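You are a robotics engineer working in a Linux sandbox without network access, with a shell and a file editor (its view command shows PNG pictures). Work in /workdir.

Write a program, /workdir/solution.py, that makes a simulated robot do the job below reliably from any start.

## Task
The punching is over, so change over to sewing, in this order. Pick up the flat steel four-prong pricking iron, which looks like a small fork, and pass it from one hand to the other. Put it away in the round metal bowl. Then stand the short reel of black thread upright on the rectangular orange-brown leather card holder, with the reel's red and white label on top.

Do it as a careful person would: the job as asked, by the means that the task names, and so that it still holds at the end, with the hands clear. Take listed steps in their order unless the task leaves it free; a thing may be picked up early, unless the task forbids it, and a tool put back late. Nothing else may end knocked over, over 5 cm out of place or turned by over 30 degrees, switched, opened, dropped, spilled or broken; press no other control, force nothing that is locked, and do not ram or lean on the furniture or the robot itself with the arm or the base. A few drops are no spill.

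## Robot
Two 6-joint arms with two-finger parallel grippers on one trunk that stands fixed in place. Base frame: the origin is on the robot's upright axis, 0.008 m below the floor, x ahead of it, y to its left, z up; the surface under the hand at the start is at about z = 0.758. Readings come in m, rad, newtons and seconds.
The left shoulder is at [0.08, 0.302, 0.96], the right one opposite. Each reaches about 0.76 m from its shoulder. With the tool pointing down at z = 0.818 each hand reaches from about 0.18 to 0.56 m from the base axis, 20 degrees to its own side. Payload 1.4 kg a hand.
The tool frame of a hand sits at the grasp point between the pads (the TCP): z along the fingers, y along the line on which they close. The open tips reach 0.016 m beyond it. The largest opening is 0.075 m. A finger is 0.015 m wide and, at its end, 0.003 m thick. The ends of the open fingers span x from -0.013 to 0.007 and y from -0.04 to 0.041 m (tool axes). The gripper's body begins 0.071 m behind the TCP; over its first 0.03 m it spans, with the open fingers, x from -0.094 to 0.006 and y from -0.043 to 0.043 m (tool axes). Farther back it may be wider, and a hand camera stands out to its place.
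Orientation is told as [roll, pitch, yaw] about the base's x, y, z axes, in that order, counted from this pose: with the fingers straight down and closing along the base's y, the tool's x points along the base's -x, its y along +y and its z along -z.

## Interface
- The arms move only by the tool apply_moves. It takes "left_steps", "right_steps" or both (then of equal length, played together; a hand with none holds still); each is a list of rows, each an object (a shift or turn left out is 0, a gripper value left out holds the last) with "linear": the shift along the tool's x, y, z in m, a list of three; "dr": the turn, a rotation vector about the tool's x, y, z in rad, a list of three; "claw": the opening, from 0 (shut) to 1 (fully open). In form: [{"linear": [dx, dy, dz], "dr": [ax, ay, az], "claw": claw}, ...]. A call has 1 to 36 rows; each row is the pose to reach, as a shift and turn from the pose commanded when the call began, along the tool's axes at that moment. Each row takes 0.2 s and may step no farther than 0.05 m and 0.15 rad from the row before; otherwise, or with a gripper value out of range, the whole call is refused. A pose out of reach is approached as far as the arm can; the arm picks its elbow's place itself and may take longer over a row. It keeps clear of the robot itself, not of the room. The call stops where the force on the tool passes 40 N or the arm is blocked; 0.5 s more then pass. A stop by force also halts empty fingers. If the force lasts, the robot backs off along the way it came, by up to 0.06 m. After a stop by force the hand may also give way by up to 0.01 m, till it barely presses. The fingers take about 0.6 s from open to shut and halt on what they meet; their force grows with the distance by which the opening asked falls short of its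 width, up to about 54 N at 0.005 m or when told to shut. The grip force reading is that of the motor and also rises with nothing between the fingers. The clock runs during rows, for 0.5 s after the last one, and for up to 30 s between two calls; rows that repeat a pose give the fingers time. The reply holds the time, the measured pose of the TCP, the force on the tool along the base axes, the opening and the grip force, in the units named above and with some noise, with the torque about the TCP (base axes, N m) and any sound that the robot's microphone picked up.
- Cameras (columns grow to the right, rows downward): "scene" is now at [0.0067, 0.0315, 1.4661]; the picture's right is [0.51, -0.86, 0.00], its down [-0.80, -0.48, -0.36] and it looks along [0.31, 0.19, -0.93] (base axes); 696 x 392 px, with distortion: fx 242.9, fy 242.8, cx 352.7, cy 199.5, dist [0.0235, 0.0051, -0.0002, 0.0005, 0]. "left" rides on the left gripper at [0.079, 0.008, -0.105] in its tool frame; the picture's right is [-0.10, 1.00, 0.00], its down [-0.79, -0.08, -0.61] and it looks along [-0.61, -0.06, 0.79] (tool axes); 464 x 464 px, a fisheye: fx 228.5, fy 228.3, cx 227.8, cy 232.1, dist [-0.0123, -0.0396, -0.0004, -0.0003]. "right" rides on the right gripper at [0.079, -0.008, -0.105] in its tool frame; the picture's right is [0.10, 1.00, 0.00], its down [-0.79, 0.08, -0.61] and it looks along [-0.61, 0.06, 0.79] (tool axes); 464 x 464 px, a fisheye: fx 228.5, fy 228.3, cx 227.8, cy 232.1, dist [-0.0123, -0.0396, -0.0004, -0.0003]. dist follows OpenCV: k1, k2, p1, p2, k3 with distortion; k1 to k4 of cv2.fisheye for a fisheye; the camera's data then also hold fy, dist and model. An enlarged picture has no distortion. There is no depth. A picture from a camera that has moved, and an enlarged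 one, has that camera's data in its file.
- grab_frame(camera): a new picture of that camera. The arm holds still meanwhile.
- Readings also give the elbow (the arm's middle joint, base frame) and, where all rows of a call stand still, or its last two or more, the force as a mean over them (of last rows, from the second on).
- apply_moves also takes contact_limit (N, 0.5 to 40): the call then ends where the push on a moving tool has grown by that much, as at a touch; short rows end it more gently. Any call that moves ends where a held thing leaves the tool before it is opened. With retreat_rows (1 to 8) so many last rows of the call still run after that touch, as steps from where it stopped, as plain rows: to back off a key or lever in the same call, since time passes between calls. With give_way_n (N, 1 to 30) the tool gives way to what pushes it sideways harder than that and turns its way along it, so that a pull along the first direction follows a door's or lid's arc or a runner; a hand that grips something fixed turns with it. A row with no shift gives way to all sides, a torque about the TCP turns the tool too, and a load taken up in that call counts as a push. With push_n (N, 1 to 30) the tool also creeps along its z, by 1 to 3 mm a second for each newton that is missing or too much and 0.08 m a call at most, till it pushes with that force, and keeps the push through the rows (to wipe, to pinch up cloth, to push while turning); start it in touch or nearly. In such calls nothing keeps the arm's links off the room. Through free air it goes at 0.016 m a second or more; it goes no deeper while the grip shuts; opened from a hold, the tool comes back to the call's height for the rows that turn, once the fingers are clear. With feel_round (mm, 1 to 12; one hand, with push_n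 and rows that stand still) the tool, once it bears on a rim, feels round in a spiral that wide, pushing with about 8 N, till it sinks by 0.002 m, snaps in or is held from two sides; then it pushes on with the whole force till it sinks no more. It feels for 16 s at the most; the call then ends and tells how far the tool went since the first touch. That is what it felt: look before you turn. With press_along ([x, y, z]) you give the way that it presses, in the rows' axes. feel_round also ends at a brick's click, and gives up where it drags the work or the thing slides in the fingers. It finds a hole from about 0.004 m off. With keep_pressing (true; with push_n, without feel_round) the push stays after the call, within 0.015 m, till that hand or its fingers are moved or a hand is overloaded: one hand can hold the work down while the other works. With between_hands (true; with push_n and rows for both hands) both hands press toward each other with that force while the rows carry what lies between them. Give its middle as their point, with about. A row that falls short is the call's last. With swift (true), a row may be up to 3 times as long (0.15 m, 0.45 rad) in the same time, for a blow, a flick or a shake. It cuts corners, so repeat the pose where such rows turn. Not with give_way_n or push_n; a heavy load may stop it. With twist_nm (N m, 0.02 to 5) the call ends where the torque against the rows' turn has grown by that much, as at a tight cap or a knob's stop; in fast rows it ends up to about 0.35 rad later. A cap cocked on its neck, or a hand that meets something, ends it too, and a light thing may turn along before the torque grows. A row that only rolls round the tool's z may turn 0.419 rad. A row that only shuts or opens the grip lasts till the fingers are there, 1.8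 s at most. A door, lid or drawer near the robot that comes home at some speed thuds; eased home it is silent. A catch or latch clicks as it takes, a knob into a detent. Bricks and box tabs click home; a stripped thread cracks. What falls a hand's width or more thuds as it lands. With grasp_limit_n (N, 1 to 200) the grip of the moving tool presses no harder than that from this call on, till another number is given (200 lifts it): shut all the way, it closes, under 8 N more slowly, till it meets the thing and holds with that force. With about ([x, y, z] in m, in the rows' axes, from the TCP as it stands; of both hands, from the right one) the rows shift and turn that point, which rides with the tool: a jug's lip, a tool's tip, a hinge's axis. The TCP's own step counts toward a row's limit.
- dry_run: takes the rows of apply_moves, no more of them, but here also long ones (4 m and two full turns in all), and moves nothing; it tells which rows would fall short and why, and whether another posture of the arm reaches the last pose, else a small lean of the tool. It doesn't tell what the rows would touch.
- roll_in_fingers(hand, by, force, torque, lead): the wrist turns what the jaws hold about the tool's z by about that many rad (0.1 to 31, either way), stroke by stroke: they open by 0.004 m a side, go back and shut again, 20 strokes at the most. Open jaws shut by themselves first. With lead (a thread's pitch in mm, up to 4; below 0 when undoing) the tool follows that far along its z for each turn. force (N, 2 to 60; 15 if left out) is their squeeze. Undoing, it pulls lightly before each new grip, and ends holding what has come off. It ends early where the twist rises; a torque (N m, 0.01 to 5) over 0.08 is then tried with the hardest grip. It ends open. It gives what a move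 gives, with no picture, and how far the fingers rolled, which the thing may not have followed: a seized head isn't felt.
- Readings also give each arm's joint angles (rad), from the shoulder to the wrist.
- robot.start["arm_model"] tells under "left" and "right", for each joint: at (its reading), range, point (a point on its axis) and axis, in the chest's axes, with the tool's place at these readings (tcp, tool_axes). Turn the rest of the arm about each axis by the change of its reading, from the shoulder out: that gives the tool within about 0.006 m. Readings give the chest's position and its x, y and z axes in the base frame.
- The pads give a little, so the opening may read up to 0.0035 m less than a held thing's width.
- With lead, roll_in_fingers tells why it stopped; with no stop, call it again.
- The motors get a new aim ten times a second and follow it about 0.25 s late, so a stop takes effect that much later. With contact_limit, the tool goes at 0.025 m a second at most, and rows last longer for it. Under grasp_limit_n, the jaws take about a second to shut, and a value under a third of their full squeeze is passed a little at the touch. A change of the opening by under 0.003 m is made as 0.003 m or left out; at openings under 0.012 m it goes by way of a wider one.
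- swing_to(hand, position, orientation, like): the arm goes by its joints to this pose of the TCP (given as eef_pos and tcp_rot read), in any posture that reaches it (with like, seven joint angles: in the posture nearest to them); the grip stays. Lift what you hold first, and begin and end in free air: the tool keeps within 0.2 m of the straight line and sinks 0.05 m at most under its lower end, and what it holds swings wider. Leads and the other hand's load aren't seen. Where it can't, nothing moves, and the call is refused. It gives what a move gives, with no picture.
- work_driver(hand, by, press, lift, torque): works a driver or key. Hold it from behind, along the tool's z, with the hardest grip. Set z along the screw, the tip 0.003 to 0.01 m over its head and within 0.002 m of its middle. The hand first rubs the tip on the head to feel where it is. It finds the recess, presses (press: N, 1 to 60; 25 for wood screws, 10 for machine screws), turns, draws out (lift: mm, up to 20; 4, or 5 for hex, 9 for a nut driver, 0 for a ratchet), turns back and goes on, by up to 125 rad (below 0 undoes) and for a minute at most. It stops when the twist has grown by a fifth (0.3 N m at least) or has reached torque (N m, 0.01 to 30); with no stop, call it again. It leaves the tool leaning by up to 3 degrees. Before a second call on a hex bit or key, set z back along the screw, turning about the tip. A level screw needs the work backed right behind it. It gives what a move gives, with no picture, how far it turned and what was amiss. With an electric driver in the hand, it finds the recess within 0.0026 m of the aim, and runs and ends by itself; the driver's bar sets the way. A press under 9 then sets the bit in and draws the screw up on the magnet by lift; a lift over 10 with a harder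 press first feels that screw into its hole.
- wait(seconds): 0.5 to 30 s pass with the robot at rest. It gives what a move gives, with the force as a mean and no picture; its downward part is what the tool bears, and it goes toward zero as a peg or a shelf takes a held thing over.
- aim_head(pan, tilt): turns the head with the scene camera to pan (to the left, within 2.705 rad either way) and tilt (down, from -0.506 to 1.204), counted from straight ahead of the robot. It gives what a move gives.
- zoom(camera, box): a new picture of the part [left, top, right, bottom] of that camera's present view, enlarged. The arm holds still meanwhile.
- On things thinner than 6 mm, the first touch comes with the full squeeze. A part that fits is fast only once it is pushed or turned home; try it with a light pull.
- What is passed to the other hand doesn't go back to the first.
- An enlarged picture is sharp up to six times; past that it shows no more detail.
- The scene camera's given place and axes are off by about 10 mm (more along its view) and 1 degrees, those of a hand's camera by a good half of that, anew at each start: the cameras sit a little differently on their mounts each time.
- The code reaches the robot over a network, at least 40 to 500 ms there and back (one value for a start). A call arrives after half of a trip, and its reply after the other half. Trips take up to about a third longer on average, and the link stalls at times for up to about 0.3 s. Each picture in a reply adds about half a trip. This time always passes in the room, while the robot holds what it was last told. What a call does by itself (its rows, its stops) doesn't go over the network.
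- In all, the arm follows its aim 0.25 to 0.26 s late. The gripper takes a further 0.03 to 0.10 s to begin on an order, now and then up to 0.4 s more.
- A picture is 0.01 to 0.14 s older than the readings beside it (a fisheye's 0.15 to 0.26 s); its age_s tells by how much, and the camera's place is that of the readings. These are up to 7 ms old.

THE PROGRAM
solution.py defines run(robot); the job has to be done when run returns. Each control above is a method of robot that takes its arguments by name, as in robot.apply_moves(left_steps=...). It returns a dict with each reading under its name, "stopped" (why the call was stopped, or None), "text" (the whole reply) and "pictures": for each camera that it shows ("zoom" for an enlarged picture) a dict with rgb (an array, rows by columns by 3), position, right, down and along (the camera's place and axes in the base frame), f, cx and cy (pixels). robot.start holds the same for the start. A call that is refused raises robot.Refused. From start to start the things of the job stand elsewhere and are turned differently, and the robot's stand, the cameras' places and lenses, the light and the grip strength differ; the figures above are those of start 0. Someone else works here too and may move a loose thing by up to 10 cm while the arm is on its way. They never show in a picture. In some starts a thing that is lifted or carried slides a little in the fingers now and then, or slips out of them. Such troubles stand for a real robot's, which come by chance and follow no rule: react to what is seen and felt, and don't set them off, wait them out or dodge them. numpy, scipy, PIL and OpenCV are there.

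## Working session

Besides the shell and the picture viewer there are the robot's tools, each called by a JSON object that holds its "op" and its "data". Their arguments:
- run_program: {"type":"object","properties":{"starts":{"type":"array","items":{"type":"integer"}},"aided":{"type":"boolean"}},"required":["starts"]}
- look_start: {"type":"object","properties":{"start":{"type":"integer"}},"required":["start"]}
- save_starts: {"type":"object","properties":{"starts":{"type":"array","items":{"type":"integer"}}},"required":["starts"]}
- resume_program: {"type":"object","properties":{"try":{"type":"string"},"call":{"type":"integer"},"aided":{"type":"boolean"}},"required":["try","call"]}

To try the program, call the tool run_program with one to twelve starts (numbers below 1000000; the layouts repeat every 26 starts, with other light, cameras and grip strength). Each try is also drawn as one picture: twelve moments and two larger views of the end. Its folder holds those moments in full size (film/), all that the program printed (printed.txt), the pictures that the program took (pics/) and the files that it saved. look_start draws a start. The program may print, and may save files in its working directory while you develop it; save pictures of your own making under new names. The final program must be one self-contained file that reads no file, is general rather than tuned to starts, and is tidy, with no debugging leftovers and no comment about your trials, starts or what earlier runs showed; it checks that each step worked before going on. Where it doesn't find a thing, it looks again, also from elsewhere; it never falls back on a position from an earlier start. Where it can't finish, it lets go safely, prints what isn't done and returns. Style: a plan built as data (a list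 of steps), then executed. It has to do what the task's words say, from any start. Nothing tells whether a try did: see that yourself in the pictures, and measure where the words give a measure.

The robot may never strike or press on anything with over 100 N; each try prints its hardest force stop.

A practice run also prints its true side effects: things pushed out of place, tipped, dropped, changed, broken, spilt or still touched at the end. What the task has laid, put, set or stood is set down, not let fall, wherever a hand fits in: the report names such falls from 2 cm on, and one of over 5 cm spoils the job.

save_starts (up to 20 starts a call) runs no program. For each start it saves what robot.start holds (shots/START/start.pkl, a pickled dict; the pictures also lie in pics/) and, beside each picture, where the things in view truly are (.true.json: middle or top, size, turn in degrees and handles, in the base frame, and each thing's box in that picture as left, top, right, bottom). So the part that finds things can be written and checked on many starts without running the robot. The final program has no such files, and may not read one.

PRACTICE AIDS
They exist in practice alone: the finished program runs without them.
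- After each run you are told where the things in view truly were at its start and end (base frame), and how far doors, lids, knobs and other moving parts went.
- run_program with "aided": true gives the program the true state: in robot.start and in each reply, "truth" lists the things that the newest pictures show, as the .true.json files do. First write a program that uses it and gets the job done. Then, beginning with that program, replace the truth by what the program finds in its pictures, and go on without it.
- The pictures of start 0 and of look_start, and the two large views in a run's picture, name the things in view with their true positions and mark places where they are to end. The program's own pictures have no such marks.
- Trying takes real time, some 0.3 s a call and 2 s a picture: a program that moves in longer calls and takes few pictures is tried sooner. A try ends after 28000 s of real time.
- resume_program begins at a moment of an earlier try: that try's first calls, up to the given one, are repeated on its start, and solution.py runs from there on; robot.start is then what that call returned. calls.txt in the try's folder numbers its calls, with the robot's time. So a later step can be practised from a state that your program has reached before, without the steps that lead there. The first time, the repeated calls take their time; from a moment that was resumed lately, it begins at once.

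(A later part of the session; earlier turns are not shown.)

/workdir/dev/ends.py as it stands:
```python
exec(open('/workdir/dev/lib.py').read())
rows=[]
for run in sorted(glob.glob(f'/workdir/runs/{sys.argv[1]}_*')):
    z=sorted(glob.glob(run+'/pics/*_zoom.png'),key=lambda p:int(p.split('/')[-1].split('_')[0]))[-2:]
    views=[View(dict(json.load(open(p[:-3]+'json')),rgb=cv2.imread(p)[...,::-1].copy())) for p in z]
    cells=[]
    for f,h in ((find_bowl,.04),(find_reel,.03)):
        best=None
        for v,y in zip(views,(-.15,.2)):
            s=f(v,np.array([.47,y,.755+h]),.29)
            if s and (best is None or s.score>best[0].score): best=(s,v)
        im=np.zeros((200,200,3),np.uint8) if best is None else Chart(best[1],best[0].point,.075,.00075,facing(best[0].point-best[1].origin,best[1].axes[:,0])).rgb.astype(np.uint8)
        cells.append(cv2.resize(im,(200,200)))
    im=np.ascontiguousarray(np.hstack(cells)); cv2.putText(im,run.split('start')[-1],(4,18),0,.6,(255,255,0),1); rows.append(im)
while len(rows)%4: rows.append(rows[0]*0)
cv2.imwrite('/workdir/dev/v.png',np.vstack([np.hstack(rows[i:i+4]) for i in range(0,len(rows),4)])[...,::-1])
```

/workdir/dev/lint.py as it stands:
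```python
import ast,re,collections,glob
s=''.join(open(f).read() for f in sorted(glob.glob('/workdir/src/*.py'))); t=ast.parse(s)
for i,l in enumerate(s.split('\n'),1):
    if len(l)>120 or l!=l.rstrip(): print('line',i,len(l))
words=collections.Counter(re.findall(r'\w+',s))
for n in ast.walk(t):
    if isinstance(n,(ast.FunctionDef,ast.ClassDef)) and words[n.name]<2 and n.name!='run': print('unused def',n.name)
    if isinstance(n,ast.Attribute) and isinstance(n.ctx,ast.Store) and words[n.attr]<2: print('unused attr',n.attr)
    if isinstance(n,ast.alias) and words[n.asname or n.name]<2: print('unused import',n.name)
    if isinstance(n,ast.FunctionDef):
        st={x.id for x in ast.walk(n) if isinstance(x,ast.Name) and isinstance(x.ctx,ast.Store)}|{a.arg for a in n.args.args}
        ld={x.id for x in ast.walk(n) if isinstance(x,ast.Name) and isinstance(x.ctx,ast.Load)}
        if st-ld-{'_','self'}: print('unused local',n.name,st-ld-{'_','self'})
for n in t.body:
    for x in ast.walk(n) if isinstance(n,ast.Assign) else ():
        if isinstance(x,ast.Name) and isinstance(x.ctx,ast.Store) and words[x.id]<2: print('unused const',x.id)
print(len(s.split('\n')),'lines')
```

{"op": "run_program", "data": {"starts": [127,128,129,130,131,132,133,134,135,136,137,138], "aided": true}}

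```text
start 127: the program ran to its end; ended at 168 s after 107 calls; force stops 0; side effects: none; picture: runs/023_start127/film.png
truly, at the start (base frame, m): four-prong pricking iron middle [0.396, -0.15, 0.748], turned 133.0 degrees; metal bowl top [0.395, 0.076, 0.747], turned -20.0 degrees; thread reel middle [0.485, -0.082, 0.76], turned 107.0 degrees; leather card holder middle [0.604, -0.14, 0.747], turned 115.0 degrees; metal bowl middle [0.395, 0.076, 0.766], turned -20.0 degrees
truly, at the end (base frame, m): four-prong pricking iron middle [0.379, 0.086, 0.776], turned -38.0 degrees; metal bowl top [0.395, 0.076, 0.747], turned -20.0 degrees; thread reel middle [0.612, -0.139, 0.763], turned 97.0 degrees; leather card holder middle [0.604, -0.14, 0.747], turned 115.0 degrees; metal bowl middle [0.395, 0.076, 0.766], turned -20.0 degrees

start 128: the program ran to its end; ended at 162 s after 99 calls; force stops 0; side effects: none; picture: runs/023_start128/film.png
truly, at the start (base frame, m): four-prong pricking iron middle [0.252, -0.225, 0.757], turned -98.0 degrees; metal bowl top [0.437, 0.085, 0.756], turned -95.0 degrees; thread reel middle [0.273, -0.061, 0.77], turned 84.0 degrees; leather card holder middle [0.443, -0.058, 0.756], turned 77.0 degrees; metal bowl middle [0.437, 0.085, 0.775], turned -95.0 degrees
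truly, at the end (base frame, m): four-prong pricking iron middle [0.422, 0.093, 0.785], turned -30.0 degrees; metal bowl top [0.437, 0.085, 0.756], turned -95.0 degrees; thread reel middle [0.44, -0.055, 0.772], turned 93.0 degrees; leather card holder middle [0.443, -0.058, 0.756], turned 77.0 degrees; metal bowl middle [0.437, 0.085, 0.775], turned -95.0 degrees

start 129: the program ran to its end; ended at 188 s after 98 calls; force stops 0; side effects: none; picture: runs/023_start129/film.png
truly, at the start (base frame, m): four-prong pricking iron middle [0.297, -0.262, 0.757], turned -157.0 degrees; metal bowl top [0.406, 0.137, 0.756], turned -50.0 degrees; thread reel middle [0.333, -0.092, 0.77], turned -96.0 degrees; leather card holder middle [0.494, -0.058, 0.756], turned 67.0 degrees; metal bowl middle [0.406, 0.137, 0.775], turned -50.0 degrees
truly, at the end (base frame, m): four-prong pricking iron middle [0.383, 0.145, 0.781], turned 157.0 degrees; metal bowl top [0.399, 0.14, 0.756], turned -47.0 degrees; thread reel middle [0.493, -0.059, 0.772], turned -103.0 degrees; leather card holder middle [0.494, -0.058, 0.756], turned 67.0 degrees; metal bowl middle [0.399, 0.14, 0.775], turned -47.0 degrees; double-sided tape roll middle [0.621, 0.46, 0.763], turned -86.0 degrees

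start 130: the program ran to its end; ended at 188 s after 123 calls; force stops 0; side effects: none; picture: runs/023_start130/film.png
truly, at the start (base frame, m): four-prong pricking iron middle [0.346, -0.059, 0.761], turned -89.0 degrees; metal bowl top [0.361, 0.365, 0.76], turned -109.0 degrees; thread reel middle [0.374, 0.146, 0.774], turned -28.0 degrees; leather card holder middle [0.486, 0.102, 0.76], turned -155.0 degrees; metal bowl middle [0.361, 0.365, 0.779], turned -109.0 degrees
truly, at the end (base frame, m): four-prong pricking iron middle [0.338, 0.363, 0.789], turned -164.0 degrees; metal bowl top [0.356, 0.364, 0.76], turned -108.0 degrees; thread reel middle [0.486, 0.101, 0.776], turned -27.0 degrees; leather card holder middle [0.486, 0.102, 0.76], turned -155.0 degrees; metal bowl middle [0.356, 0.364, 0.779], turned -108.0 degrees; double-sided tape roll middle [0.596, 0.547, 0.767], turned -84.0 degrees; lining cloth middle [0.668, 0.441, 0.764], its own corners [[0.489, 0.607, 0.759], [0.475, 0.449, 0.759], [0.755, 0.267, 0.759], [0.83, 0.478, 0.765]], 100% lying open
Trying to pick up the pricking iron: the move was stopped (stopped in row 11 (right hand): the held thing left the tool; the commanded pose is now the measured one).

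start 131: the program ran to its end; ended at 154 s after 97 calls; force stops 0; side effects: none; picture: runs/023_start131/film.png
truly, at the start (base frame, m): four-prong pricking iron middle [0.319, -0.18, 0.754], turned 154.0 degrees; metal bowl top [0.443, 0.134, 0.753], turned -4.0 degrees; thread reel middle [0.357, -0.01, 0.767], turned -175.0 degrees; leather card holder middle [0.591, -0.065, 0.753], turned -100.0 degrees; metal bowl middle [0.443, 0.134, 0.772], turned -4.0 degrees
truly, at the end (base frame, m): four-prong pricking iron middle [0.426, 0.141, 0.782], turned 157.0 degrees; metal bowl top [0.443, 0.134, 0.753], turned -5.0 degrees; thread reel middle [0.597, -0.064, 0.769], turned 163.0 degrees; leather card holder middle [0.591, -0.065, 0.753], turned -100.0 degrees; metal bowl middle [0.443, 0.134, 0.772], turned -5.0 degrees; double-sided tape roll middle [0.605, 0.486, 0.76], turned -83.0 degrees

start 132: the program ran to its end; ended at 178 s after 105 calls; force stops 0; side effects: none; picture: runs/023_start132/film.png
truly, at the start (base frame, m): four-prong pricking iron middle [0.382, -0.155, 0.743], turned -108.0 degrees; metal bowl top [0.416, 0.24, 0.742], turned 148.0 degrees; thread reel middle [0.344, 0.072, 0.756], turned 34.0 degrees; leather card holder middle [0.431, -0.03, 0.742], turned 153.0 degrees; metal bowl middle [0.416, 0.24, 0.761], turned 148.0 degrees
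truly, at the end (base frame, m): four-prong pricking iron middle [0.389, 0.244, 0.771], turned 168.0 degrees; metal bowl top [0.41, 0.241, 0.742], turned 146.0 degrees; thread reel middle [0.432, -0.031, 0.759], turned 32.0 degrees; leather card holder middle [0.431, -0.03, 0.742], turned 153.0 degrees; metal bowl middle [0.41, 0.241, 0.761], turned 146.0 degrees

start 133: the program ran to its end; ended at 149 s after 101 calls; force stops 0; side effects: none; picture: runs/023_start133/film.png
truly, at the start (base frame, m): four-prong pricking iron middle [0.38, -0.289, 0.752], turned -154.0 degrees; metal bowl top [0.369, 0.18, 0.751], turned -39.0 degrees; thread reel middle [0.299, -0.093, 0.765], turned -61.0 degrees; leather card holder middle [0.618, -0.049, 0.751], turned 17.0 degrees; metal bowl middle [0.369, 0.18, 0.77], turned -39.0 degrees
truly, at the end (base frame, m): four-prong pricking iron middle [0.35, 0.183, 0.776], turned 164.0 degrees; metal bowl top [0.367, 0.18, 0.751], turned -40.0 degrees; thread reel middle [0.621, -0.048, 0.767], turned -78.0 degrees; leather card holder middle [0.617, -0.049, 0.751], turned 18.0 degrees; metal bowl middle [0.367, 0.18, 0.77], turned -40.0 degrees; double-sided tape roll middle [0.656, 0.417, 0.758], turned -91.0 degrees

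start 134: the program ran to its end; ended at 170 s after 105 calls; force stops 0; side effects: none; picture: runs/023_start134/film.png
truly, at the start (base frame, m): four-prong pricking iron middle [0.442, -0.168, 0.757], turned 77.0 degrees; metal bowl top [0.404, 0.186, 0.756], turned -97.0 degrees; thread reel middle [0.292, 0.127, 0.769], turned 66.0 degrees; leather card holder middle [0.511, 0.025, 0.756], turned 142.0 degrees; metal bowl middle [0.404, 0.186, 0.775], turned -97.0 degrees
truly, at the end (base frame, m): four-prong pricking iron middle [0.388, 0.193, 0.785], turned -21.0 degrees; metal bowl top [0.404, 0.186, 0.756], turned -97.0 degrees; thread reel middle [0.513, 0.023, 0.772], turned 48.0 degrees; leather card holder middle [0.511, 0.025, 0.756], turned 142.0 degrees; metal bowl middle [0.404, 0.186, 0.775], turned -97.0 degrees; double-sided tape roll middle [0.63, 0.521, 0.763], turned -88.0 degrees

start 135: the program ran to its end; ended at 180 s after 121 calls; force stops 0; side effects: none; picture: runs/023_start135/film.png
truly, at the start (base frame, m): four-prong pricking iron middle [0.313, -0.257, 0.756], turned -145.0 degrees; metal bowl top [0.458, 0.131, 0.755], turned 49.0 degrees; thread reel middle [0.29, 0.14, 0.768], turned -43.0 degrees; leather card holder middle [0.386, -0.08, 0.755], turned 127.0 degrees; metal bowl middle [0.458, 0.131, 0.774], turned 49.0 degrees
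truly, at the end (base frame, m): four-prong pricking iron middle [0.441, 0.137, 0.783], turned 156.0 degrees; metal bowl top [0.457, 0.133, 0.755], turned 50.0 degrees; thread reel middle [0.381, -0.08, 0.771], turned -56.0 degrees; leather card holder middle [0.385, -0.08, 0.755], turned 127.0 degrees; metal bowl middle [0.457, 0.133, 0.774], turned 50.0 degrees
Trying to pick up the pricking iron: the move was stopped (stopped in row 8 (right hand): the held thing left the tool; the commanded pose is now the measured one).

start 136: the program ran to its end; ended at 144 s after 96 calls; force stops 0; side effects: none; picture: runs/023_start136/film.png
truly, at the start (base frame, m): four-prong pricking iron middle [0.547, -0.276, 0.742], turned -21.0 degrees; metal bowl top [0.408, 0.135, 0.741], turned 129.0 degrees; thread reel middle [0.276, 0.04, 0.755], turned -117.0 degrees; leather card holder middle [0.468, -0.101, 0.741], turned 57.0 degrees; metal bowl middle [0.408, 0.135, 0.761], turned 129.0 degrees
truly, at the end (base frame, m): four-prong pricking iron middle [0.394, 0.146, 0.767], turned -30.0 degrees; metal bowl top [0.408, 0.135, 0.741], turned 129.0 degrees; thread reel middle [0.469, -0.103, 0.758], turned -149.0 degrees; leather card holder middle [0.468, -0.101, 0.741], turned 57.0 degrees; metal bowl middle [0.408, 0.135, 0.761], turned 129.0 degrees

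start 137: the program ran to its end; ended at 204 s after 107 calls; force stops 0; side effects: none; picture: runs/023_start137/film.png
truly, at the start (base frame, m): four-prong pricking iron middle [0.354, -0.273, 0.743], turned 148.0 degrees; metal bowl top [0.508, 0.079, 0.742], turned -2.0 degrees; thread reel middle [0.463, -0.018, 0.756], turned 146.0 degrees; leather card holder middle [0.499, -0.129, 0.742], turned -46.0 degrees; metal bowl middle [0.508, 0.079, 0.761], turned -2.0 degrees
truly, at the end (base frame, m): four-prong pricking iron middle [0.49, 0.089, 0.771], turned 152.0 degrees; metal bowl top [0.505, 0.082, 0.742], turned -1.0 degrees; thread reel middle [0.498, -0.132, 0.758], turned 98.0 degrees; leather card holder middle [0.499, -0.129, 0.742], turned -46.0 degrees

start 138: the program ran to its end; ended at 154 s after 98 calls; force stops 0; side effects: none; picture: runs/023_start138/film.png
truly, at the start (base frame, m): four-prong pricking iron middle [0.388, -0.044, 0.754], turned -29.0 degrees; metal bowl top [0.452, 0.173, 0.753], turned 78.0 degrees; thread reel middle [0.392, 0.037, 0.766], turned -106.0 degrees; leather card holder middle [0.563, -0.096, 0.753], turned -113.0 degrees; metal bowl middle [0.452, 0.173, 0.772], turned 78.0 degrees
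truly, at the end (base frame, m): four-prong pricking iron middle [0.436, 0.179, 0.782], turned -19.0 degrees; metal bowl top [0.452, 0.173, 0.753], turned 78.0 degrees; thread reel middle [0.563, -0.097, 0.769], turned -130.0 degrees; leather card holder middle [0.563, -0.096, 0.753], turned -113.0 degrees; metal bowl middle [0.452, 0.173, 0.772], turned 78.0 degrees; double-sided tape roll middle [0.645, 0.498, 0.76], turned -87.0 degrees
```

```bash
cd /workdir && cat src/*.py > solution.py && python3 dev/lint.py && python3 -c "import solution" && grep -n -i "truth\|pickle\|open(\|practice\|debug\|trial\|earlier run" solution.py; md5sum solution.py; grep -n "#" solution.py | grep -v "\-\-\-\-" | cut -d'#' -f2- | cut -c1-125
```

```text
1333 lines
e391b6bfe2501d62550211b119b3e9ed  solution.py
 width along it, from the butt
 and thickness
 point: the middle of the thing's top. axis: toward the iron's prongs or the reel's label; the holder's long side.
 unchanged, or shaded
 What a hand holds: the thing's point and axis in the tool's frame, and the opening at which it was taken.
 the iron's top, pinched off the table
 the middle of the pads
 the iron in the hand that takes it over
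 the middle of a reel that is to be turned over
 shutting the jaws centres a thing between them
 places from its middle toward the prongs: costs
 from this cost on, a pose will not do
 the table's near edge
 places seen from afar and not yet from close by
 how far such places have proved to be off
 poses over which a hand's camera has failed to see what was there
 the hand that the iron has been passed to
 tries at passing the iron
 those of them with the present grip
 do and check raise Setback. needed: whether the step has anything left to do. back: steps to repeat after a setback.grep: warning: stray \ before -
grep: warning: stray \ before -
grep: warning: stray \ before -
```

{"op": "run_program", "data": {"starts": [1000,1001,1002,1003,1004,1005,1006,1007,1008,1009,1010,1011]}}

```text
start 1000: the program ran to its end; ended at 192 s after 103 calls; force stops 0; side effects: none; picture: runs/024_start1000/film.png
truly, at the start (base frame, m): four-prong pricking iron middle [0.407, -0.074, 0.75], turned -134.0 degrees; metal bowl top [0.376, 0.174, 0.749], turned 162.0 degrees; thread reel middle [0.266, 0.124, 0.762], turned 166.0 degrees; leather card holder middle [0.604, 0.001, 0.749], turned -94.0 degrees; metal bowl middle [0.376, 0.174, 0.768], turned 162.0 degrees
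truly, at the end (base frame, m): four-prong pricking iron middle [0.356, 0.182, 0.778], turned 162.0 degrees; metal bowl top [0.374, 0.174, 0.749], turned 162.0 degrees; thread reel middle [0.61, 0.005, 0.765], turned 140.0 degrees; leather card holder middle [0.604, 0.001, 0.749], turned -94.0 degrees; metal bowl middle [0.374, 0.174, 0.768], turned 162.0 degrees

start 1001: the program ran to its end; ended at 274 s after 142 calls; force stops 0; side effects: none; picture: runs/024_start1001/film.png
truly, at the start (base frame, m): four-prong pricking iron middle [0.332, -0.129, 0.762], turned 73.0 degrees; metal bowl top [0.339, 0.165, 0.761], turned 155.0 degrees; thread reel middle [0.429, 0.004, 0.774], turned 12.0 degrees; leather card holder middle [0.494, -0.199, 0.761], turned -176.0 degrees; metal bowl middle [0.339, 0.165, 0.78], turned 155.0 degrees
truly, at the end (base frame, m): four-prong pricking iron middle [0.324, 0.174, 0.786], turned -24.0 degrees; metal bowl top [0.34, 0.165, 0.761], turned 155.0 degrees; thread reel middle [0.496, -0.202, 0.777], turned -17.0 degrees; leather card holder middle [0.494, -0.199, 0.761], turned -176.0 degrees; metal bowl middle [0.34, 0.165, 0.78], turned 155.0 degrees
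Trying to put the iron in the bowl: the move was stopped (stopped in row 12 (left hand): the held thing left the tool; the commanded pose is now the measured one).

start 1002: the program ran to its end; ended at 155 s after 104 calls; force stops 0; side effects: none; picture: runs/024_start1002/film.png
truly, at the start (base frame, m): four-prong pricking iron middle [0.452, -0.146, 0.746], turned 21.0 degrees; metal bowl top [0.509, 0.039, 0.745], turned 121.0 degrees; thread reel middle [0.372, -0.061, 0.758], turned 42.0 degrees; leather card holder middle [0.652, 0.03, 0.745], turned 159.0 degrees; metal bowl middle [0.509, 0.039, 0.764], turned 121.0 degrees
truly, at the end (base frame, m): four-prong pricking iron middle [0.495, 0.048, 0.773], turned -33.0 degrees; metal bowl top [0.509, 0.039, 0.745], turned 121.0 degrees; thread reel middle [0.651, 0.028, 0.761], turned 42.0 degrees; leather card holder middle [0.651, 0.03, 0.745], turned 159.0 degrees

start 1003: the program ran to its end; ended at 177 s after 103 calls; force stops 0; side effects: none; picture: runs/024_start1003/film.png
truly, at the start (base frame, m): four-prong pricking iron middle [0.414, -0.176, 0.761], turned 5.0 degrees; metal bowl top [0.511, 0.037, 0.76], turned -131.0 degrees; thread reel middle [0.566, -0.109, 0.774], turned 42.0 degrees; leather card holder middle [0.588, -0.23, 0.76], turned 8.0 degrees; metal bowl middle [0.511, 0.037, 0.78], turned -131.0 degrees
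truly, at the end (base frame, m): four-prong pricking iron middle [0.497, 0.045, 0.789], turned -29.0 degrees; metal bowl top [0.511, 0.037, 0.76], turned -131.0 degrees; thread reel middle [0.592, -0.236, 0.777], turned 28.0 degrees; leather card holder middle [0.588, -0.23, 0.76], turned 8.0 degrees

start 1004: the program ran to its end; ended at 185 s after 102 calls; force stops 0; side effects: none; picture: runs/024_start1004/film.png
truly, at the start (base frame, m): four-prong pricking iron middle [0.398, -0.237, 0.743], turned -54.0 degrees; metal bowl top [0.443, 0.23, 0.742], turned -26.0 degrees; thread reel middle [0.383, -0.042, 0.756], turned 138.0 degrees; leather card holder middle [0.548, -0.012, 0.742], turned 39.0 degrees; metal bowl middle [0.443, 0.23, 0.761], turned -26.0 degrees
truly, at the end (base frame, m): four-prong pricking iron middle [0.428, 0.234, 0.771], turned -5.0 degrees; metal bowl top [0.443, 0.23, 0.742], turned -26.0 degrees; thread reel middle [0.547, -0.011, 0.758], turned 129.0 degrees; leather card holder middle [0.547, -0.012, 0.742], turned 39.0 degrees; metal bowl middle [0.443, 0.23, 0.761], turned -26.0 degrees; double-sided tape roll middle [0.653, 0.476, 0.749], turned -88.0 degrees

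start 1005: the program ran to its end; ended at 184 s after 105 calls; force stops 0; side effects: none; picture: runs/024_start1005/film.png
truly, at the start (base frame, m): four-prong pricking iron middle [0.408, -0.188, 0.752], turned -47.0 degrees; metal bowl top [0.419, 0.157, 0.751], turned -176.0 degrees; thread reel middle [0.522, 0.106, 0.764], turned -173.0 degrees; leather card holder middle [0.569, -0.021, 0.751], turned 167.0 degrees; metal bowl middle [0.419, 0.157, 0.77], turned -176.0 degrees
truly, at the end (base frame, m): four-prong pricking iron middle [0.404, 0.162, 0.779], turned -21.0 degrees; metal bowl top [0.419, 0.157, 0.751], turned -176.0 degrees; thread reel middle [0.573, -0.022, 0.767], turned 147.0 degrees; leather card holder middle [0.568, -0.022, 0.751], turned 167.0 degrees; metal bowl middle [0.419, 0.157, 0.77], turned -176.0 degrees

start 1006: the program ran to its end; ended at 167 s after 111 calls; force stops 0; side effects: none; picture: runs/024_start1006/film.png
truly, at the start (base frame, m): four-prong pricking iron middle [0.301, -0.049, 0.756], turned 95.0 degrees; metal bowl top [0.46, 0.252, 0.755], turned -3.0 degrees; thread reel middle [0.467, 0.063, 0.768], turned 63.0 degrees; leather card holder middle [0.545, -0.077, 0.755], turned -75.0 degrees; metal bowl middle [0.46, 0.252, 0.774], turned -3.0 degrees
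truly, at the end (base frame, m): four-prong pricking iron middle [0.445, 0.255, 0.783], turned -5.0 degrees; metal bowl top [0.46, 0.252, 0.755], turned -3.0 degrees; thread reel middle [0.544, -0.076, 0.771], turned 47.0 degrees; leather card holder middle [0.545, -0.077, 0.755], turned -75.0 degrees; metal bowl middle [0.46, 0.252, 0.774], turned -3.0 degrees

start 1007: the program ran to its end; ended at 190 s after 110 calls; force stops 0; side effects: none; picture: runs/024_start1007/film.png
truly, at the start (base frame, m): four-prong pricking iron middle [0.535, -0.286, 0.76], turned -140.0 degrees; metal bowl top [0.506, 0.181, 0.759], turned -27.0 degrees; thread reel middle [0.354, 0.046, 0.773], turned 107.0 degrees; leather card holder middle [0.62, -0.067, 0.759], turned -112.0 degrees; metal bowl middle [0.506, 0.181, 0.778], turned -27.0 degrees
truly, at the end (base frame, m): four-prong pricking iron middle [0.486, 0.179, 0.785], turned 168.0 degrees; metal bowl top [0.504, 0.181, 0.759], turned -28.0 degrees; thread reel middle [0.632, -0.06, 0.776], turned 79.0 degrees; leather card holder middle [0.621, -0.067, 0.759], turned -112.0 degrees; metal bowl middle [0.504, 0.181, 0.778], turned -28.0 degrees

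start 1008: the program ran to its end; ended at 170 s after 104 calls; force stops 0; side effects: none; picture: runs/024_start1008/film.png
truly, at the start (base frame, m): four-prong pricking iron middle [0.532, -0.171, 0.748], turned -72.0 degrees; metal bowl top [0.376, 0.228, 0.747], turned -139.0 degrees; thread reel middle [0.358, -0.126, 0.761], turned 21.0 degrees; leather card holder middle [0.578, -0.056, 0.747], turned 31.0 degrees; metal bowl middle [0.376, 0.228, 0.767], turned -139.0 degrees
truly, at the end (base frame, m): four-prong pricking iron middle [0.361, 0.23, 0.776], turned -11.0 degrees; metal bowl top [0.377, 0.228, 0.747], turned -139.0 degrees; thread reel middle [0.581, -0.055, 0.764], turned 16.0 degrees; leather card holder middle [0.578, -0.056, 0.747], turned 31.0 degrees; metal bowl middle [0.377, 0.228, 0.767], turned -139.0 degrees; double-sided tape roll middle [0.642, 0.466, 0.754], turned -86.0 degrees

start 1009: the program ran to its end; ended at 162 s after 100 calls; force stops 0; side effects: none; picture: runs/024_start1009/film.png
truly, at the start (base frame, m): four-prong pricking iron middle [0.463, -0.267, 0.758], turned -107.0 degrees; metal bowl top [0.387, 0.213, 0.757], turned -117.0 degrees; thread reel middle [0.39, 0.1, 0.77], turned 72.0 degrees; leather card holder middle [0.468, -0.019, 0.757], turned -157.0 degrees; metal bowl middle [0.387, 0.213, 0.776], turned -117.0 degrees
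truly, at the end (base frame, m): four-prong pricking iron middle [0.371, 0.218, 0.786], turned -14.0 degrees; metal bowl top [0.387, 0.213, 0.757], turned -117.0 degrees; thread reel middle [0.469, -0.021, 0.773], turned 22.0 degrees; leather card holder middle [0.468, -0.019, 0.757], turned -157.0 degrees; metal bowl middle [0.387, 0.213, 0.776], turned -117.0 degrees

start 1010: the program ran to its end; ended at 184 s after 117 calls; force stops 0; side effects: none; picture: runs/024_start1010/film.png
truly, at the start (base frame, m): four-prong pricking iron middle [0.429, -0.237, 0.753], turned -160.0 degrees; metal bowl top [0.446, 0.106, 0.752], turned 97.0 degrees; thread reel middle [0.419, -0.127, 0.766], turned -48.0 degrees; leather card holder middle [0.654, -0.093, 0.752], turned -41.0 degrees; metal bowl middle [0.446, 0.106, 0.772], turned 97.0 degrees
truly, at the end (base frame, m): four-prong pricking iron middle [0.431, 0.114, 0.781], turned 153.0 degrees; metal bowl top [0.445, 0.107, 0.752], turned 97.0 degrees; thread reel middle [0.658, -0.096, 0.769], turned -63.0 degrees; leather card holder middle [0.653, -0.094, 0.752], turned -41.0 degrees; metal bowl middle [0.445, 0.107, 0.772], turned 97.0 degrees

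start 1011: the program ran to its end; ended at 165 s after 110 calls; force stops 0; side effects: none; picture: runs/024_start1011/film.png
truly, at the start (base frame, m): four-prong pricking iron middle [0.396, -0.15, 0.745], turned 133.0 degrees; metal bowl top [0.395, 0.076, 0.744], turned -20.0 degrees; thread reel middle [0.485, -0.082, 0.758], turned 107.0 degrees; leather card holder middle [0.604, -0.14, 0.744], turned 115.0 degrees; metal bowl middle [0.395, 0.076, 0.763], turned -20.0 degrees
truly, at the end (base frame, m): four-prong pricking iron middle [0.381, 0.088, 0.773], turned -36.0 degrees; metal bowl top [0.395, 0.076, 0.744], turned -20.0 degrees; thread reel middle [0.599, -0.144, 0.76], turned 96.0 degrees; leather card holder middle [0.604, -0.14, 0.744], turned 115.0 degrees; metal bowl middle [0.395, 0.076, 0.763], turned -20.0 degrees
```

{"op": "run_program", "data": {"starts": [1012,1013,1014,1015,1016,1017,1018]}}

```text
start 1012: the program ran to its end; ended at 174 s after 101 calls; force stops 0; side effects: none; picture: runs/025_start1012/film.png
truly, at the start (base frame, m): four-prong pricking iron middle [0.252, -0.225, 0.744], turned -98.0 degrees; metal bowl top [0.437, 0.085, 0.743], turned -95.0 degrees; thread reel middle [0.273, -0.061, 0.757], turned 84.0 degrees; leather card holder middle [0.443, -0.058, 0.743], turned 77.0 degrees; metal bowl middle [0.437, 0.085, 0.763], turned -95.0 degrees
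truly, at the end (base frame, m): four-prong pricking iron middle [0.424, 0.097, 0.769], turned -31.0 degrees; metal bowl top [0.437, 0.085, 0.743], turned -95.0 degrees; thread reel middle [0.442, -0.057, 0.76], turned 100.0 degrees; leather card holder middle [0.443, -0.058, 0.743], turned 77.0 degrees; metal bowl middle [0.437, 0.085, 0.763], turned -95.0 degrees

start 1013: the program ran to its end; ended at 158 s after 107 calls; force stops 0; side effects: none; picture: runs/025_start1013/film.png
truly, at the start (base frame, m): four-prong pricking iron middle [0.297, -0.262, 0.756], turned -157.0 degrees; metal bowl top [0.406, 0.137, 0.755], turned -50.0 degrees; thread reel middle [0.333, -0.092, 0.768], turned -96.0 degrees; leather card holder middle [0.494, -0.058, 0.755], turned 67.0 degrees; metal bowl middle [0.406, 0.137, 0.774], turned -50.0 degrees
truly, at the end (base frame, m): four-prong pricking iron middle [0.383, 0.145, 0.78], turned 152.0 degrees; metal bowl top [0.399, 0.14, 0.755], turned -49.0 degrees; thread reel middle [0.495, -0.062, 0.771], turned -80.0 degrees; leather card holder middle [0.494, -0.058, 0.755], turned 67.0 degrees; metal bowl middle [0.399, 0.14, 0.774], turned -49.0 degrees; double-sided tape roll middle [0.621, 0.46, 0.762], turned -86.0 degrees

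start 1014: the program ran to its end; ended at 196 s after 96 calls; force stops 0; side effects: none; picture: runs/025_start1014/film.png
truly, at the start (base frame, m): four-prong pricking iron middle [0.346, -0.059, 0.755], turned -89.0 degrees; metal bowl top [0.361, 0.365, 0.754], turned -109.0 degrees; thread reel middle [0.374, 0.146, 0.768], turned -28.0 degrees; leather card holder middle [0.486, 0.102, 0.754], turned -155.0 degrees; metal bowl middle [0.361, 0.365, 0.773], turned -109.0 degrees; clear ruler middle [0.678, 0.31, 0.754], turned 156.0 degrees
truly, at the end (base frame, m): four-prong pricking iron middle [0.34, 0.36, 0.783], turned -166.0 degrees; metal bowl top [0.357, 0.364, 0.754], turned -107.0 degrees; thread reel middle [0.481, 0.101, 0.77], turned -27.0 degrees; leather card holder middle [0.486, 0.102, 0.754], turned -155.0 degrees; metal bowl middle [0.357, 0.364, 0.773], turned -107.0 degrees; double-sided tape roll middle [0.596, 0.547, 0.761], turned -84.0 degrees

start 1015: the program ran to its end; ended at 167 s after 100 calls; force stops 0; side effects: none; picture: runs/025_start1015/film.png
truly, at the start (base frame, m): four-prong pricking iron middle [0.319, -0.18, 0.747], turned 154.0 degrees; metal bowl top [0.443, 0.134, 0.746], turned -4.0 degrees; thread reel middle [0.357, -0.011, 0.759], turned -175.0 degrees; leather card holder middle [0.591, -0.065, 0.746], turned -100.0 degrees; metal bowl middle [0.443, 0.134, 0.765], turned -4.0 degrees
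truly, at the end (base frame, m): four-prong pricking iron middle [0.427, 0.139, 0.775], turned 155.0 degrees; metal bowl top [0.445, 0.133, 0.746], turned -4.0 degrees; thread reel middle [0.596, -0.064, 0.762], turned 164.0 degrees; leather card holder middle [0.591, -0.065, 0.746], turned -100.0 degrees; metal bowl middle [0.445, 0.133, 0.765], turned -4.0 degrees; double-sided tape roll middle [0.605, 0.486, 0.753], turned -83.0 degrees

start 1016: the program ran to its end; ended at 186 s after 120 calls; force stops 0; side effects: none; picture: runs/025_start1016/film.png
truly, at the start (base frame, m): four-prong pricking iron middle [0.382, -0.155, 0.75], turned -108.0 degrees; metal bowl top [0.416, 0.24, 0.75], turned 148.0 degrees; thread reel middle [0.344, 0.072, 0.763], turned 34.0 degrees; leather card holder middle [0.431, -0.03, 0.75], turned 153.0 degrees; metal bowl middle [0.416, 0.24, 0.769], turned 148.0 degrees
truly, at the end (base frame, m): four-prong pricking iron middle [0.392, 0.239, 0.775], turned 175.0 degrees; metal bowl top [0.41, 0.24, 0.75], turned 152.0 degrees; thread reel middle [0.43, -0.031, 0.766], turned 32.0 degrees; leather card holder middle [0.431, -0.03, 0.75], turned 153.0 degrees; metal bowl middle [0.41, 0.24, 0.769], turned 152.0 degrees
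Trying to pick up the pricking iron: the move was stopped (stopped in row 10 (right hand): the held thing left the tool; the commanded pose is now the measured one).

start 1017: the program ran to its end; ended at 169 s after 97 calls; force stops 0; side effects: none; picture: runs/025_start1017/film.png
truly, at the start (base frame, m): four-prong pricking iron middle [0.38, -0.289, 0.746], turned -154.0 degrees; metal bowl top [0.369, 0.18, 0.745], turned -39.0 degrees; thread reel middle [0.299, -0.093, 0.759], turned -61.0 degrees; leather card holder middle [0.618, -0.049, 0.745], turned 17.0 degrees; metal bowl middle [0.369, 0.18, 0.765], turned -39.0 degrees
truly, at the end (base frame, m): four-prong pricking iron middle [0.35, 0.183, 0.774], turned 161.0 degrees; metal bowl top [0.368, 0.18, 0.745], turned -40.0 degrees; thread reel middle [0.628, -0.042, 0.762], turned -78.0 degrees; leather card holder middle [0.617, -0.05, 0.745], turned 18.0 degrees; metal bowl middle [0.368, 0.18, 0.765], turned -40.0 degrees; double-sided tape roll middle [0.656, 0.417, 0.752], turned -91.0 degrees

start 1018: the program ran to its end; ended at 153 s after 99 calls; force stops 0; side effects: none; picture: runs/025_start1018/film.png
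truly, at the start (base frame, m): four-prong pricking iron middle [0.442, -0.168, 0.759], turned 77.0 degrees; metal bowl top [0.404, 0.186, 0.758], turned -97.0 degrees; thread reel middle [0.292, 0.127, 0.771], turned 66.0 degrees; leather card holder middle [0.511, 0.025, 0.758], turned 142.0 degrees; metal bowl middle [0.404, 0.186, 0.777], turned -97.0 degrees
truly, at the end (base frame, m): four-prong pricking iron middle [0.386, 0.187, 0.785], turned -21.0 degrees; metal bowl top [0.404, 0.186, 0.758], turned -97.0 degrees; thread reel middle [0.512, 0.023, 0.774], turned 58.0 degrees; leather card holder middle [0.511, 0.025, 0.758], turned 142.0 degrees; metal bowl middle [0.404, 0.186, 0.777], turned -97.0 degrees; double-sided tape roll middle [0.63, 0.521, 0.765], turned -88.0 degrees
```

{"op": "run_program", "data": {"starts": [1019,1020,1021,1022,1023,1024,1025]}}

```text
start 1019: the program ran to its end; ended at 143 s after 97 calls; force stops 0; side effects: none; picture: runs/026_start1019/film.png
truly, at the start (base frame, m): four-prong pricking iron middle [0.313, -0.257, 0.751], turned -145.0 degrees; metal bowl top [0.458, 0.132, 0.75], turned 49.0 degrees; thread reel middle [0.29, 0.14, 0.764], turned -43.0 degrees; leather card holder middle [0.386, -0.08, 0.75], turned 127.0 degrees; metal bowl middle [0.458, 0.132, 0.77], turned 49.0 degrees
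truly, at the end (base frame, m): four-prong pricking iron middle [0.438, 0.136, 0.779], turned 155.0 degrees; metal bowl top [0.453, 0.131, 0.75], turned 47.0 degrees; thread reel middle [0.38, -0.083, 0.767], turned -58.0 degrees; leather card holder middle [0.386, -0.08, 0.75], turned 127.0 degrees; metal bowl middle [0.453, 0.131, 0.77], turned 47.0 degrees

start 1020: the program ran to its end; ended at 167 s after 97 calls; force stops 0; side effects: none; picture: runs/026_start1020/film.png
truly, at the start (base frame, m): four-prong pricking iron middle [0.547, -0.276, 0.75], turned -21.0 degrees; metal bowl top [0.408, 0.135, 0.749], turned 129.0 degrees; thread reel middle [0.276, 0.04, 0.763], turned -117.0 degrees; leather card holder middle [0.468, -0.101, 0.749], turned 57.0 degrees; metal bowl middle [0.408, 0.135, 0.768], turned 129.0 degrees
truly, at the end (base frame, m): four-prong pricking iron middle [0.393, 0.143, 0.778], turned -23.0 degrees; metal bowl top [0.408, 0.135, 0.749], turned 129.0 degrees; thread reel middle [0.469, -0.102, 0.765], turned -149.0 degrees; leather card holder middle [0.468, -0.101, 0.749], turned 57.0 degrees; metal bowl middle [0.408, 0.135, 0.768], turned 129.0 degrees

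start 1021: the program ran to its end; ended at 160 s after 104 calls; force stops 0; side effects: none; picture: runs/026_start1021/film.png
truly, at the start (base frame, m): four-prong pricking iron middle [0.354, -0.273, 0.754], turned 148.0 degrees; metal bowl top [0.508, 0.08, 0.753], turned -2.0 degrees; thread reel middle [0.463, -0.018, 0.766], turned 146.0 degrees; leather card holder middle [0.499, -0.129, 0.753], turned -46.0 degrees; metal bowl middle [0.508, 0.08, 0.772], turned -2.0 degrees
truly, at the end (base frame, m): four-prong pricking iron middle [0.49, 0.088, 0.781], turned 156.0 degrees; metal bowl top [0.505, 0.08, 0.753], turned -1.0 degrees; thread reel middle [0.498, -0.13, 0.769], turned 98.0 degrees; leather card holder middle [0.499, -0.129, 0.753], turned -46.0 degrees

start 1022: the program ran to its end; ended at 228 s after 148 calls; force stops 0; side effects: none; picture: runs/026_start1022/film.png
truly, at the start (base frame, m): four-prong pricking iron middle [0.388, -0.044, 0.753], turned -29.0 degrees; metal bowl top [0.452, 0.173, 0.752], turned 78.0 degrees; thread reel middle [0.392, 0.037, 0.766], turned -106.0 degrees; leather card holder middle [0.563, -0.096, 0.752], turned -113.0 degrees; metal bowl middle [0.452, 0.173, 0.771], turned 78.0 degrees
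truly, at the end (base frame, m): four-prong pricking iron middle [0.435, 0.179, 0.778], turned -15.0 degrees; metal bowl top [0.452, 0.173, 0.752], turned 78.0 degrees; thread reel middle [0.566, -0.096, 0.769], turned -130.0 degrees; leather card holder middle [0.563, -0.096, 0.752], turned -113.0 degrees; metal bowl middle [0.452, 0.173, 0.771], turned 78.0 degrees; double-sided tape roll middle [0.645, 0.498, 0.759], turned -87.0 degrees
Trying to pick up the pricking iron: the move was stopped (stopped in row 9 (right hand): the held thing left the tool; the commanded pose is now the measured one).
Trying to pick up the pricking iron: the move was stopped (stopped in row 9 (right hand): the held thing left the tool; the commanded pose is now the measured one).

start 1023: the program ran to its end; ended at 196 s after 124 calls; force stops 0; side effects: none; picture: runs/026_start1023/film.png
truly, at the start (base frame, m): four-prong pricking iron middle [0.45, -0.223, 0.748], turned -175.0 degrees; metal bowl top [0.485, 0.162, 0.747], turned -123.0 degrees; thread reel middle [0.382, -0.042, 0.76], turned -122.0 degrees; leather card holder middle [0.559, -0.022, 0.747], turned -131.0 degrees; metal bowl middle [0.485, 0.162, 0.766], turned -123.0 degrees
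truly, at the end (base frame, m): four-prong pricking iron middle [0.466, 0.168, 0.775], turned 161.0 degrees; metal bowl top [0.482, 0.161, 0.747], turned -127.0 degrees; thread reel middle [0.563, -0.021, 0.763], turned -132.0 degrees; leather card holder middle [0.559, -0.022, 0.747], turned -131.0 degrees; metal bowl middle [0.482, 0.161, 0.766], turned -127.0 degrees
Trying to pick up the pricking iron: the move was stopped (stopped in row 10 (right hand): the held thing left the tool; the commanded pose is now the measured one).

start 1024: the program ran to its end; ended at 162 s after 102 calls; force stops 0; side effects: none; picture: runs/026_start1024/film.png
truly, at the start (base frame, m): four-prong pricking iron middle [0.487, -0.175, 0.749], turned -168.0 degrees; metal bowl top [0.366, 0.132, 0.748], turned -96.0 degrees; thread reel middle [0.506, -0.017, 0.761], turned 63.0 degrees; leather card holder middle [0.605, -0.058, 0.748], turned 167.0 degrees; metal bowl middle [0.366, 0.132, 0.767], turned -96.0 degrees
truly, at the end (base frame, m): four-prong pricking iron middle [0.347, 0.137, 0.773], turned 152.0 degrees; metal bowl top [0.364, 0.133, 0.748], turned -97.0 degrees; thread reel middle [0.612, -0.054, 0.764], turned 54.0 degrees; leather card holder middle [0.605, -0.059, 0.748], turned 167.0 degrees; metal bowl middle [0.364, 0.133, 0.767], turned -97.0 degrees

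start 1025: the program ran to its end; ended at 200 s after 109 calls; force stops 0; side effects: none; picture: runs/026_start1025/film.png
truly, at the start (base frame, m): four-prong pricking iron middle [0.486, -0.203, 0.761], turned 105.0 degrees; metal bowl top [0.456, 0.122, 0.76], turned -125.0 degrees; thread reel middle [0.379, -0.128, 0.773], turned -102.0 degrees; leather card holder middle [0.499, -0.083, 0.76], turned -29.0 degrees; metal bowl middle [0.456, 0.122, 0.779], turned -125.0 degrees
truly, at the end (base frame, m): four-prong pricking iron middle [0.441, 0.13, 0.789], turned -20.0 degrees; metal bowl top [0.456, 0.122, 0.76], turned -125.0 degrees; thread reel middle [0.5, -0.083, 0.776], turned -104.0 degrees; leather card holder middle [0.499, -0.083, 0.76], turned -29.0 degrees; metal bowl middle [0.456, 0.122, 0.779], turned -125.0 degrees
```

```bash
cd /workdir && python3 dev/ends.py "02[456]" && md5sum solution.py runs/026_start1025/solution.py && cat runs/02[456]_*/printed.txt | sort | cut -c1-60 | uniq -c
```

```text
e391b6bfe2501d62550211b119b3e9ed  solution.py
e391b6bfe2501d62550211b119b3e9ed  runs/026_start1025/solution.py
      4 Trying to pick up the pricking iron: the move was stopped (s
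      1 Trying to put the iron in the bowl: the move was stopped (st
```

View /workdir/dev/v.png

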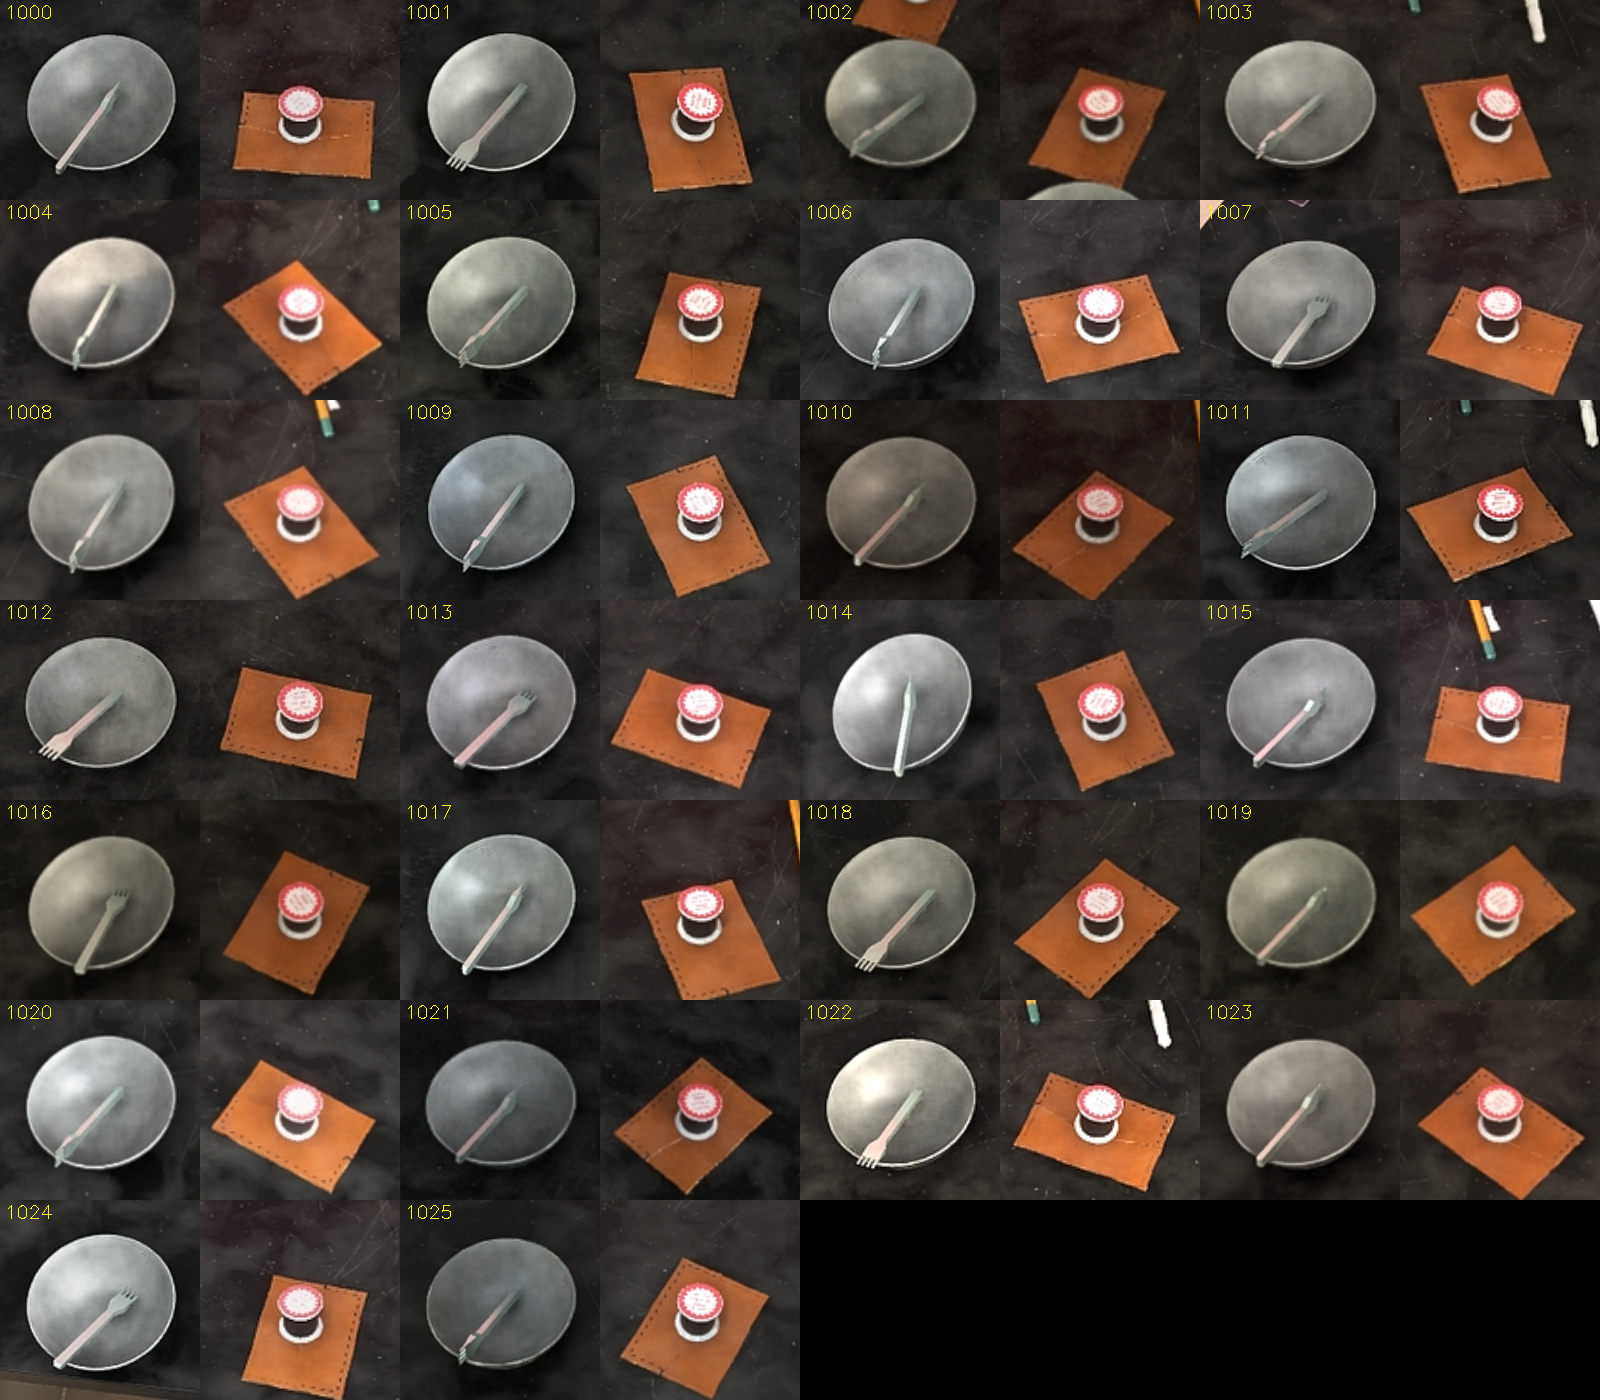

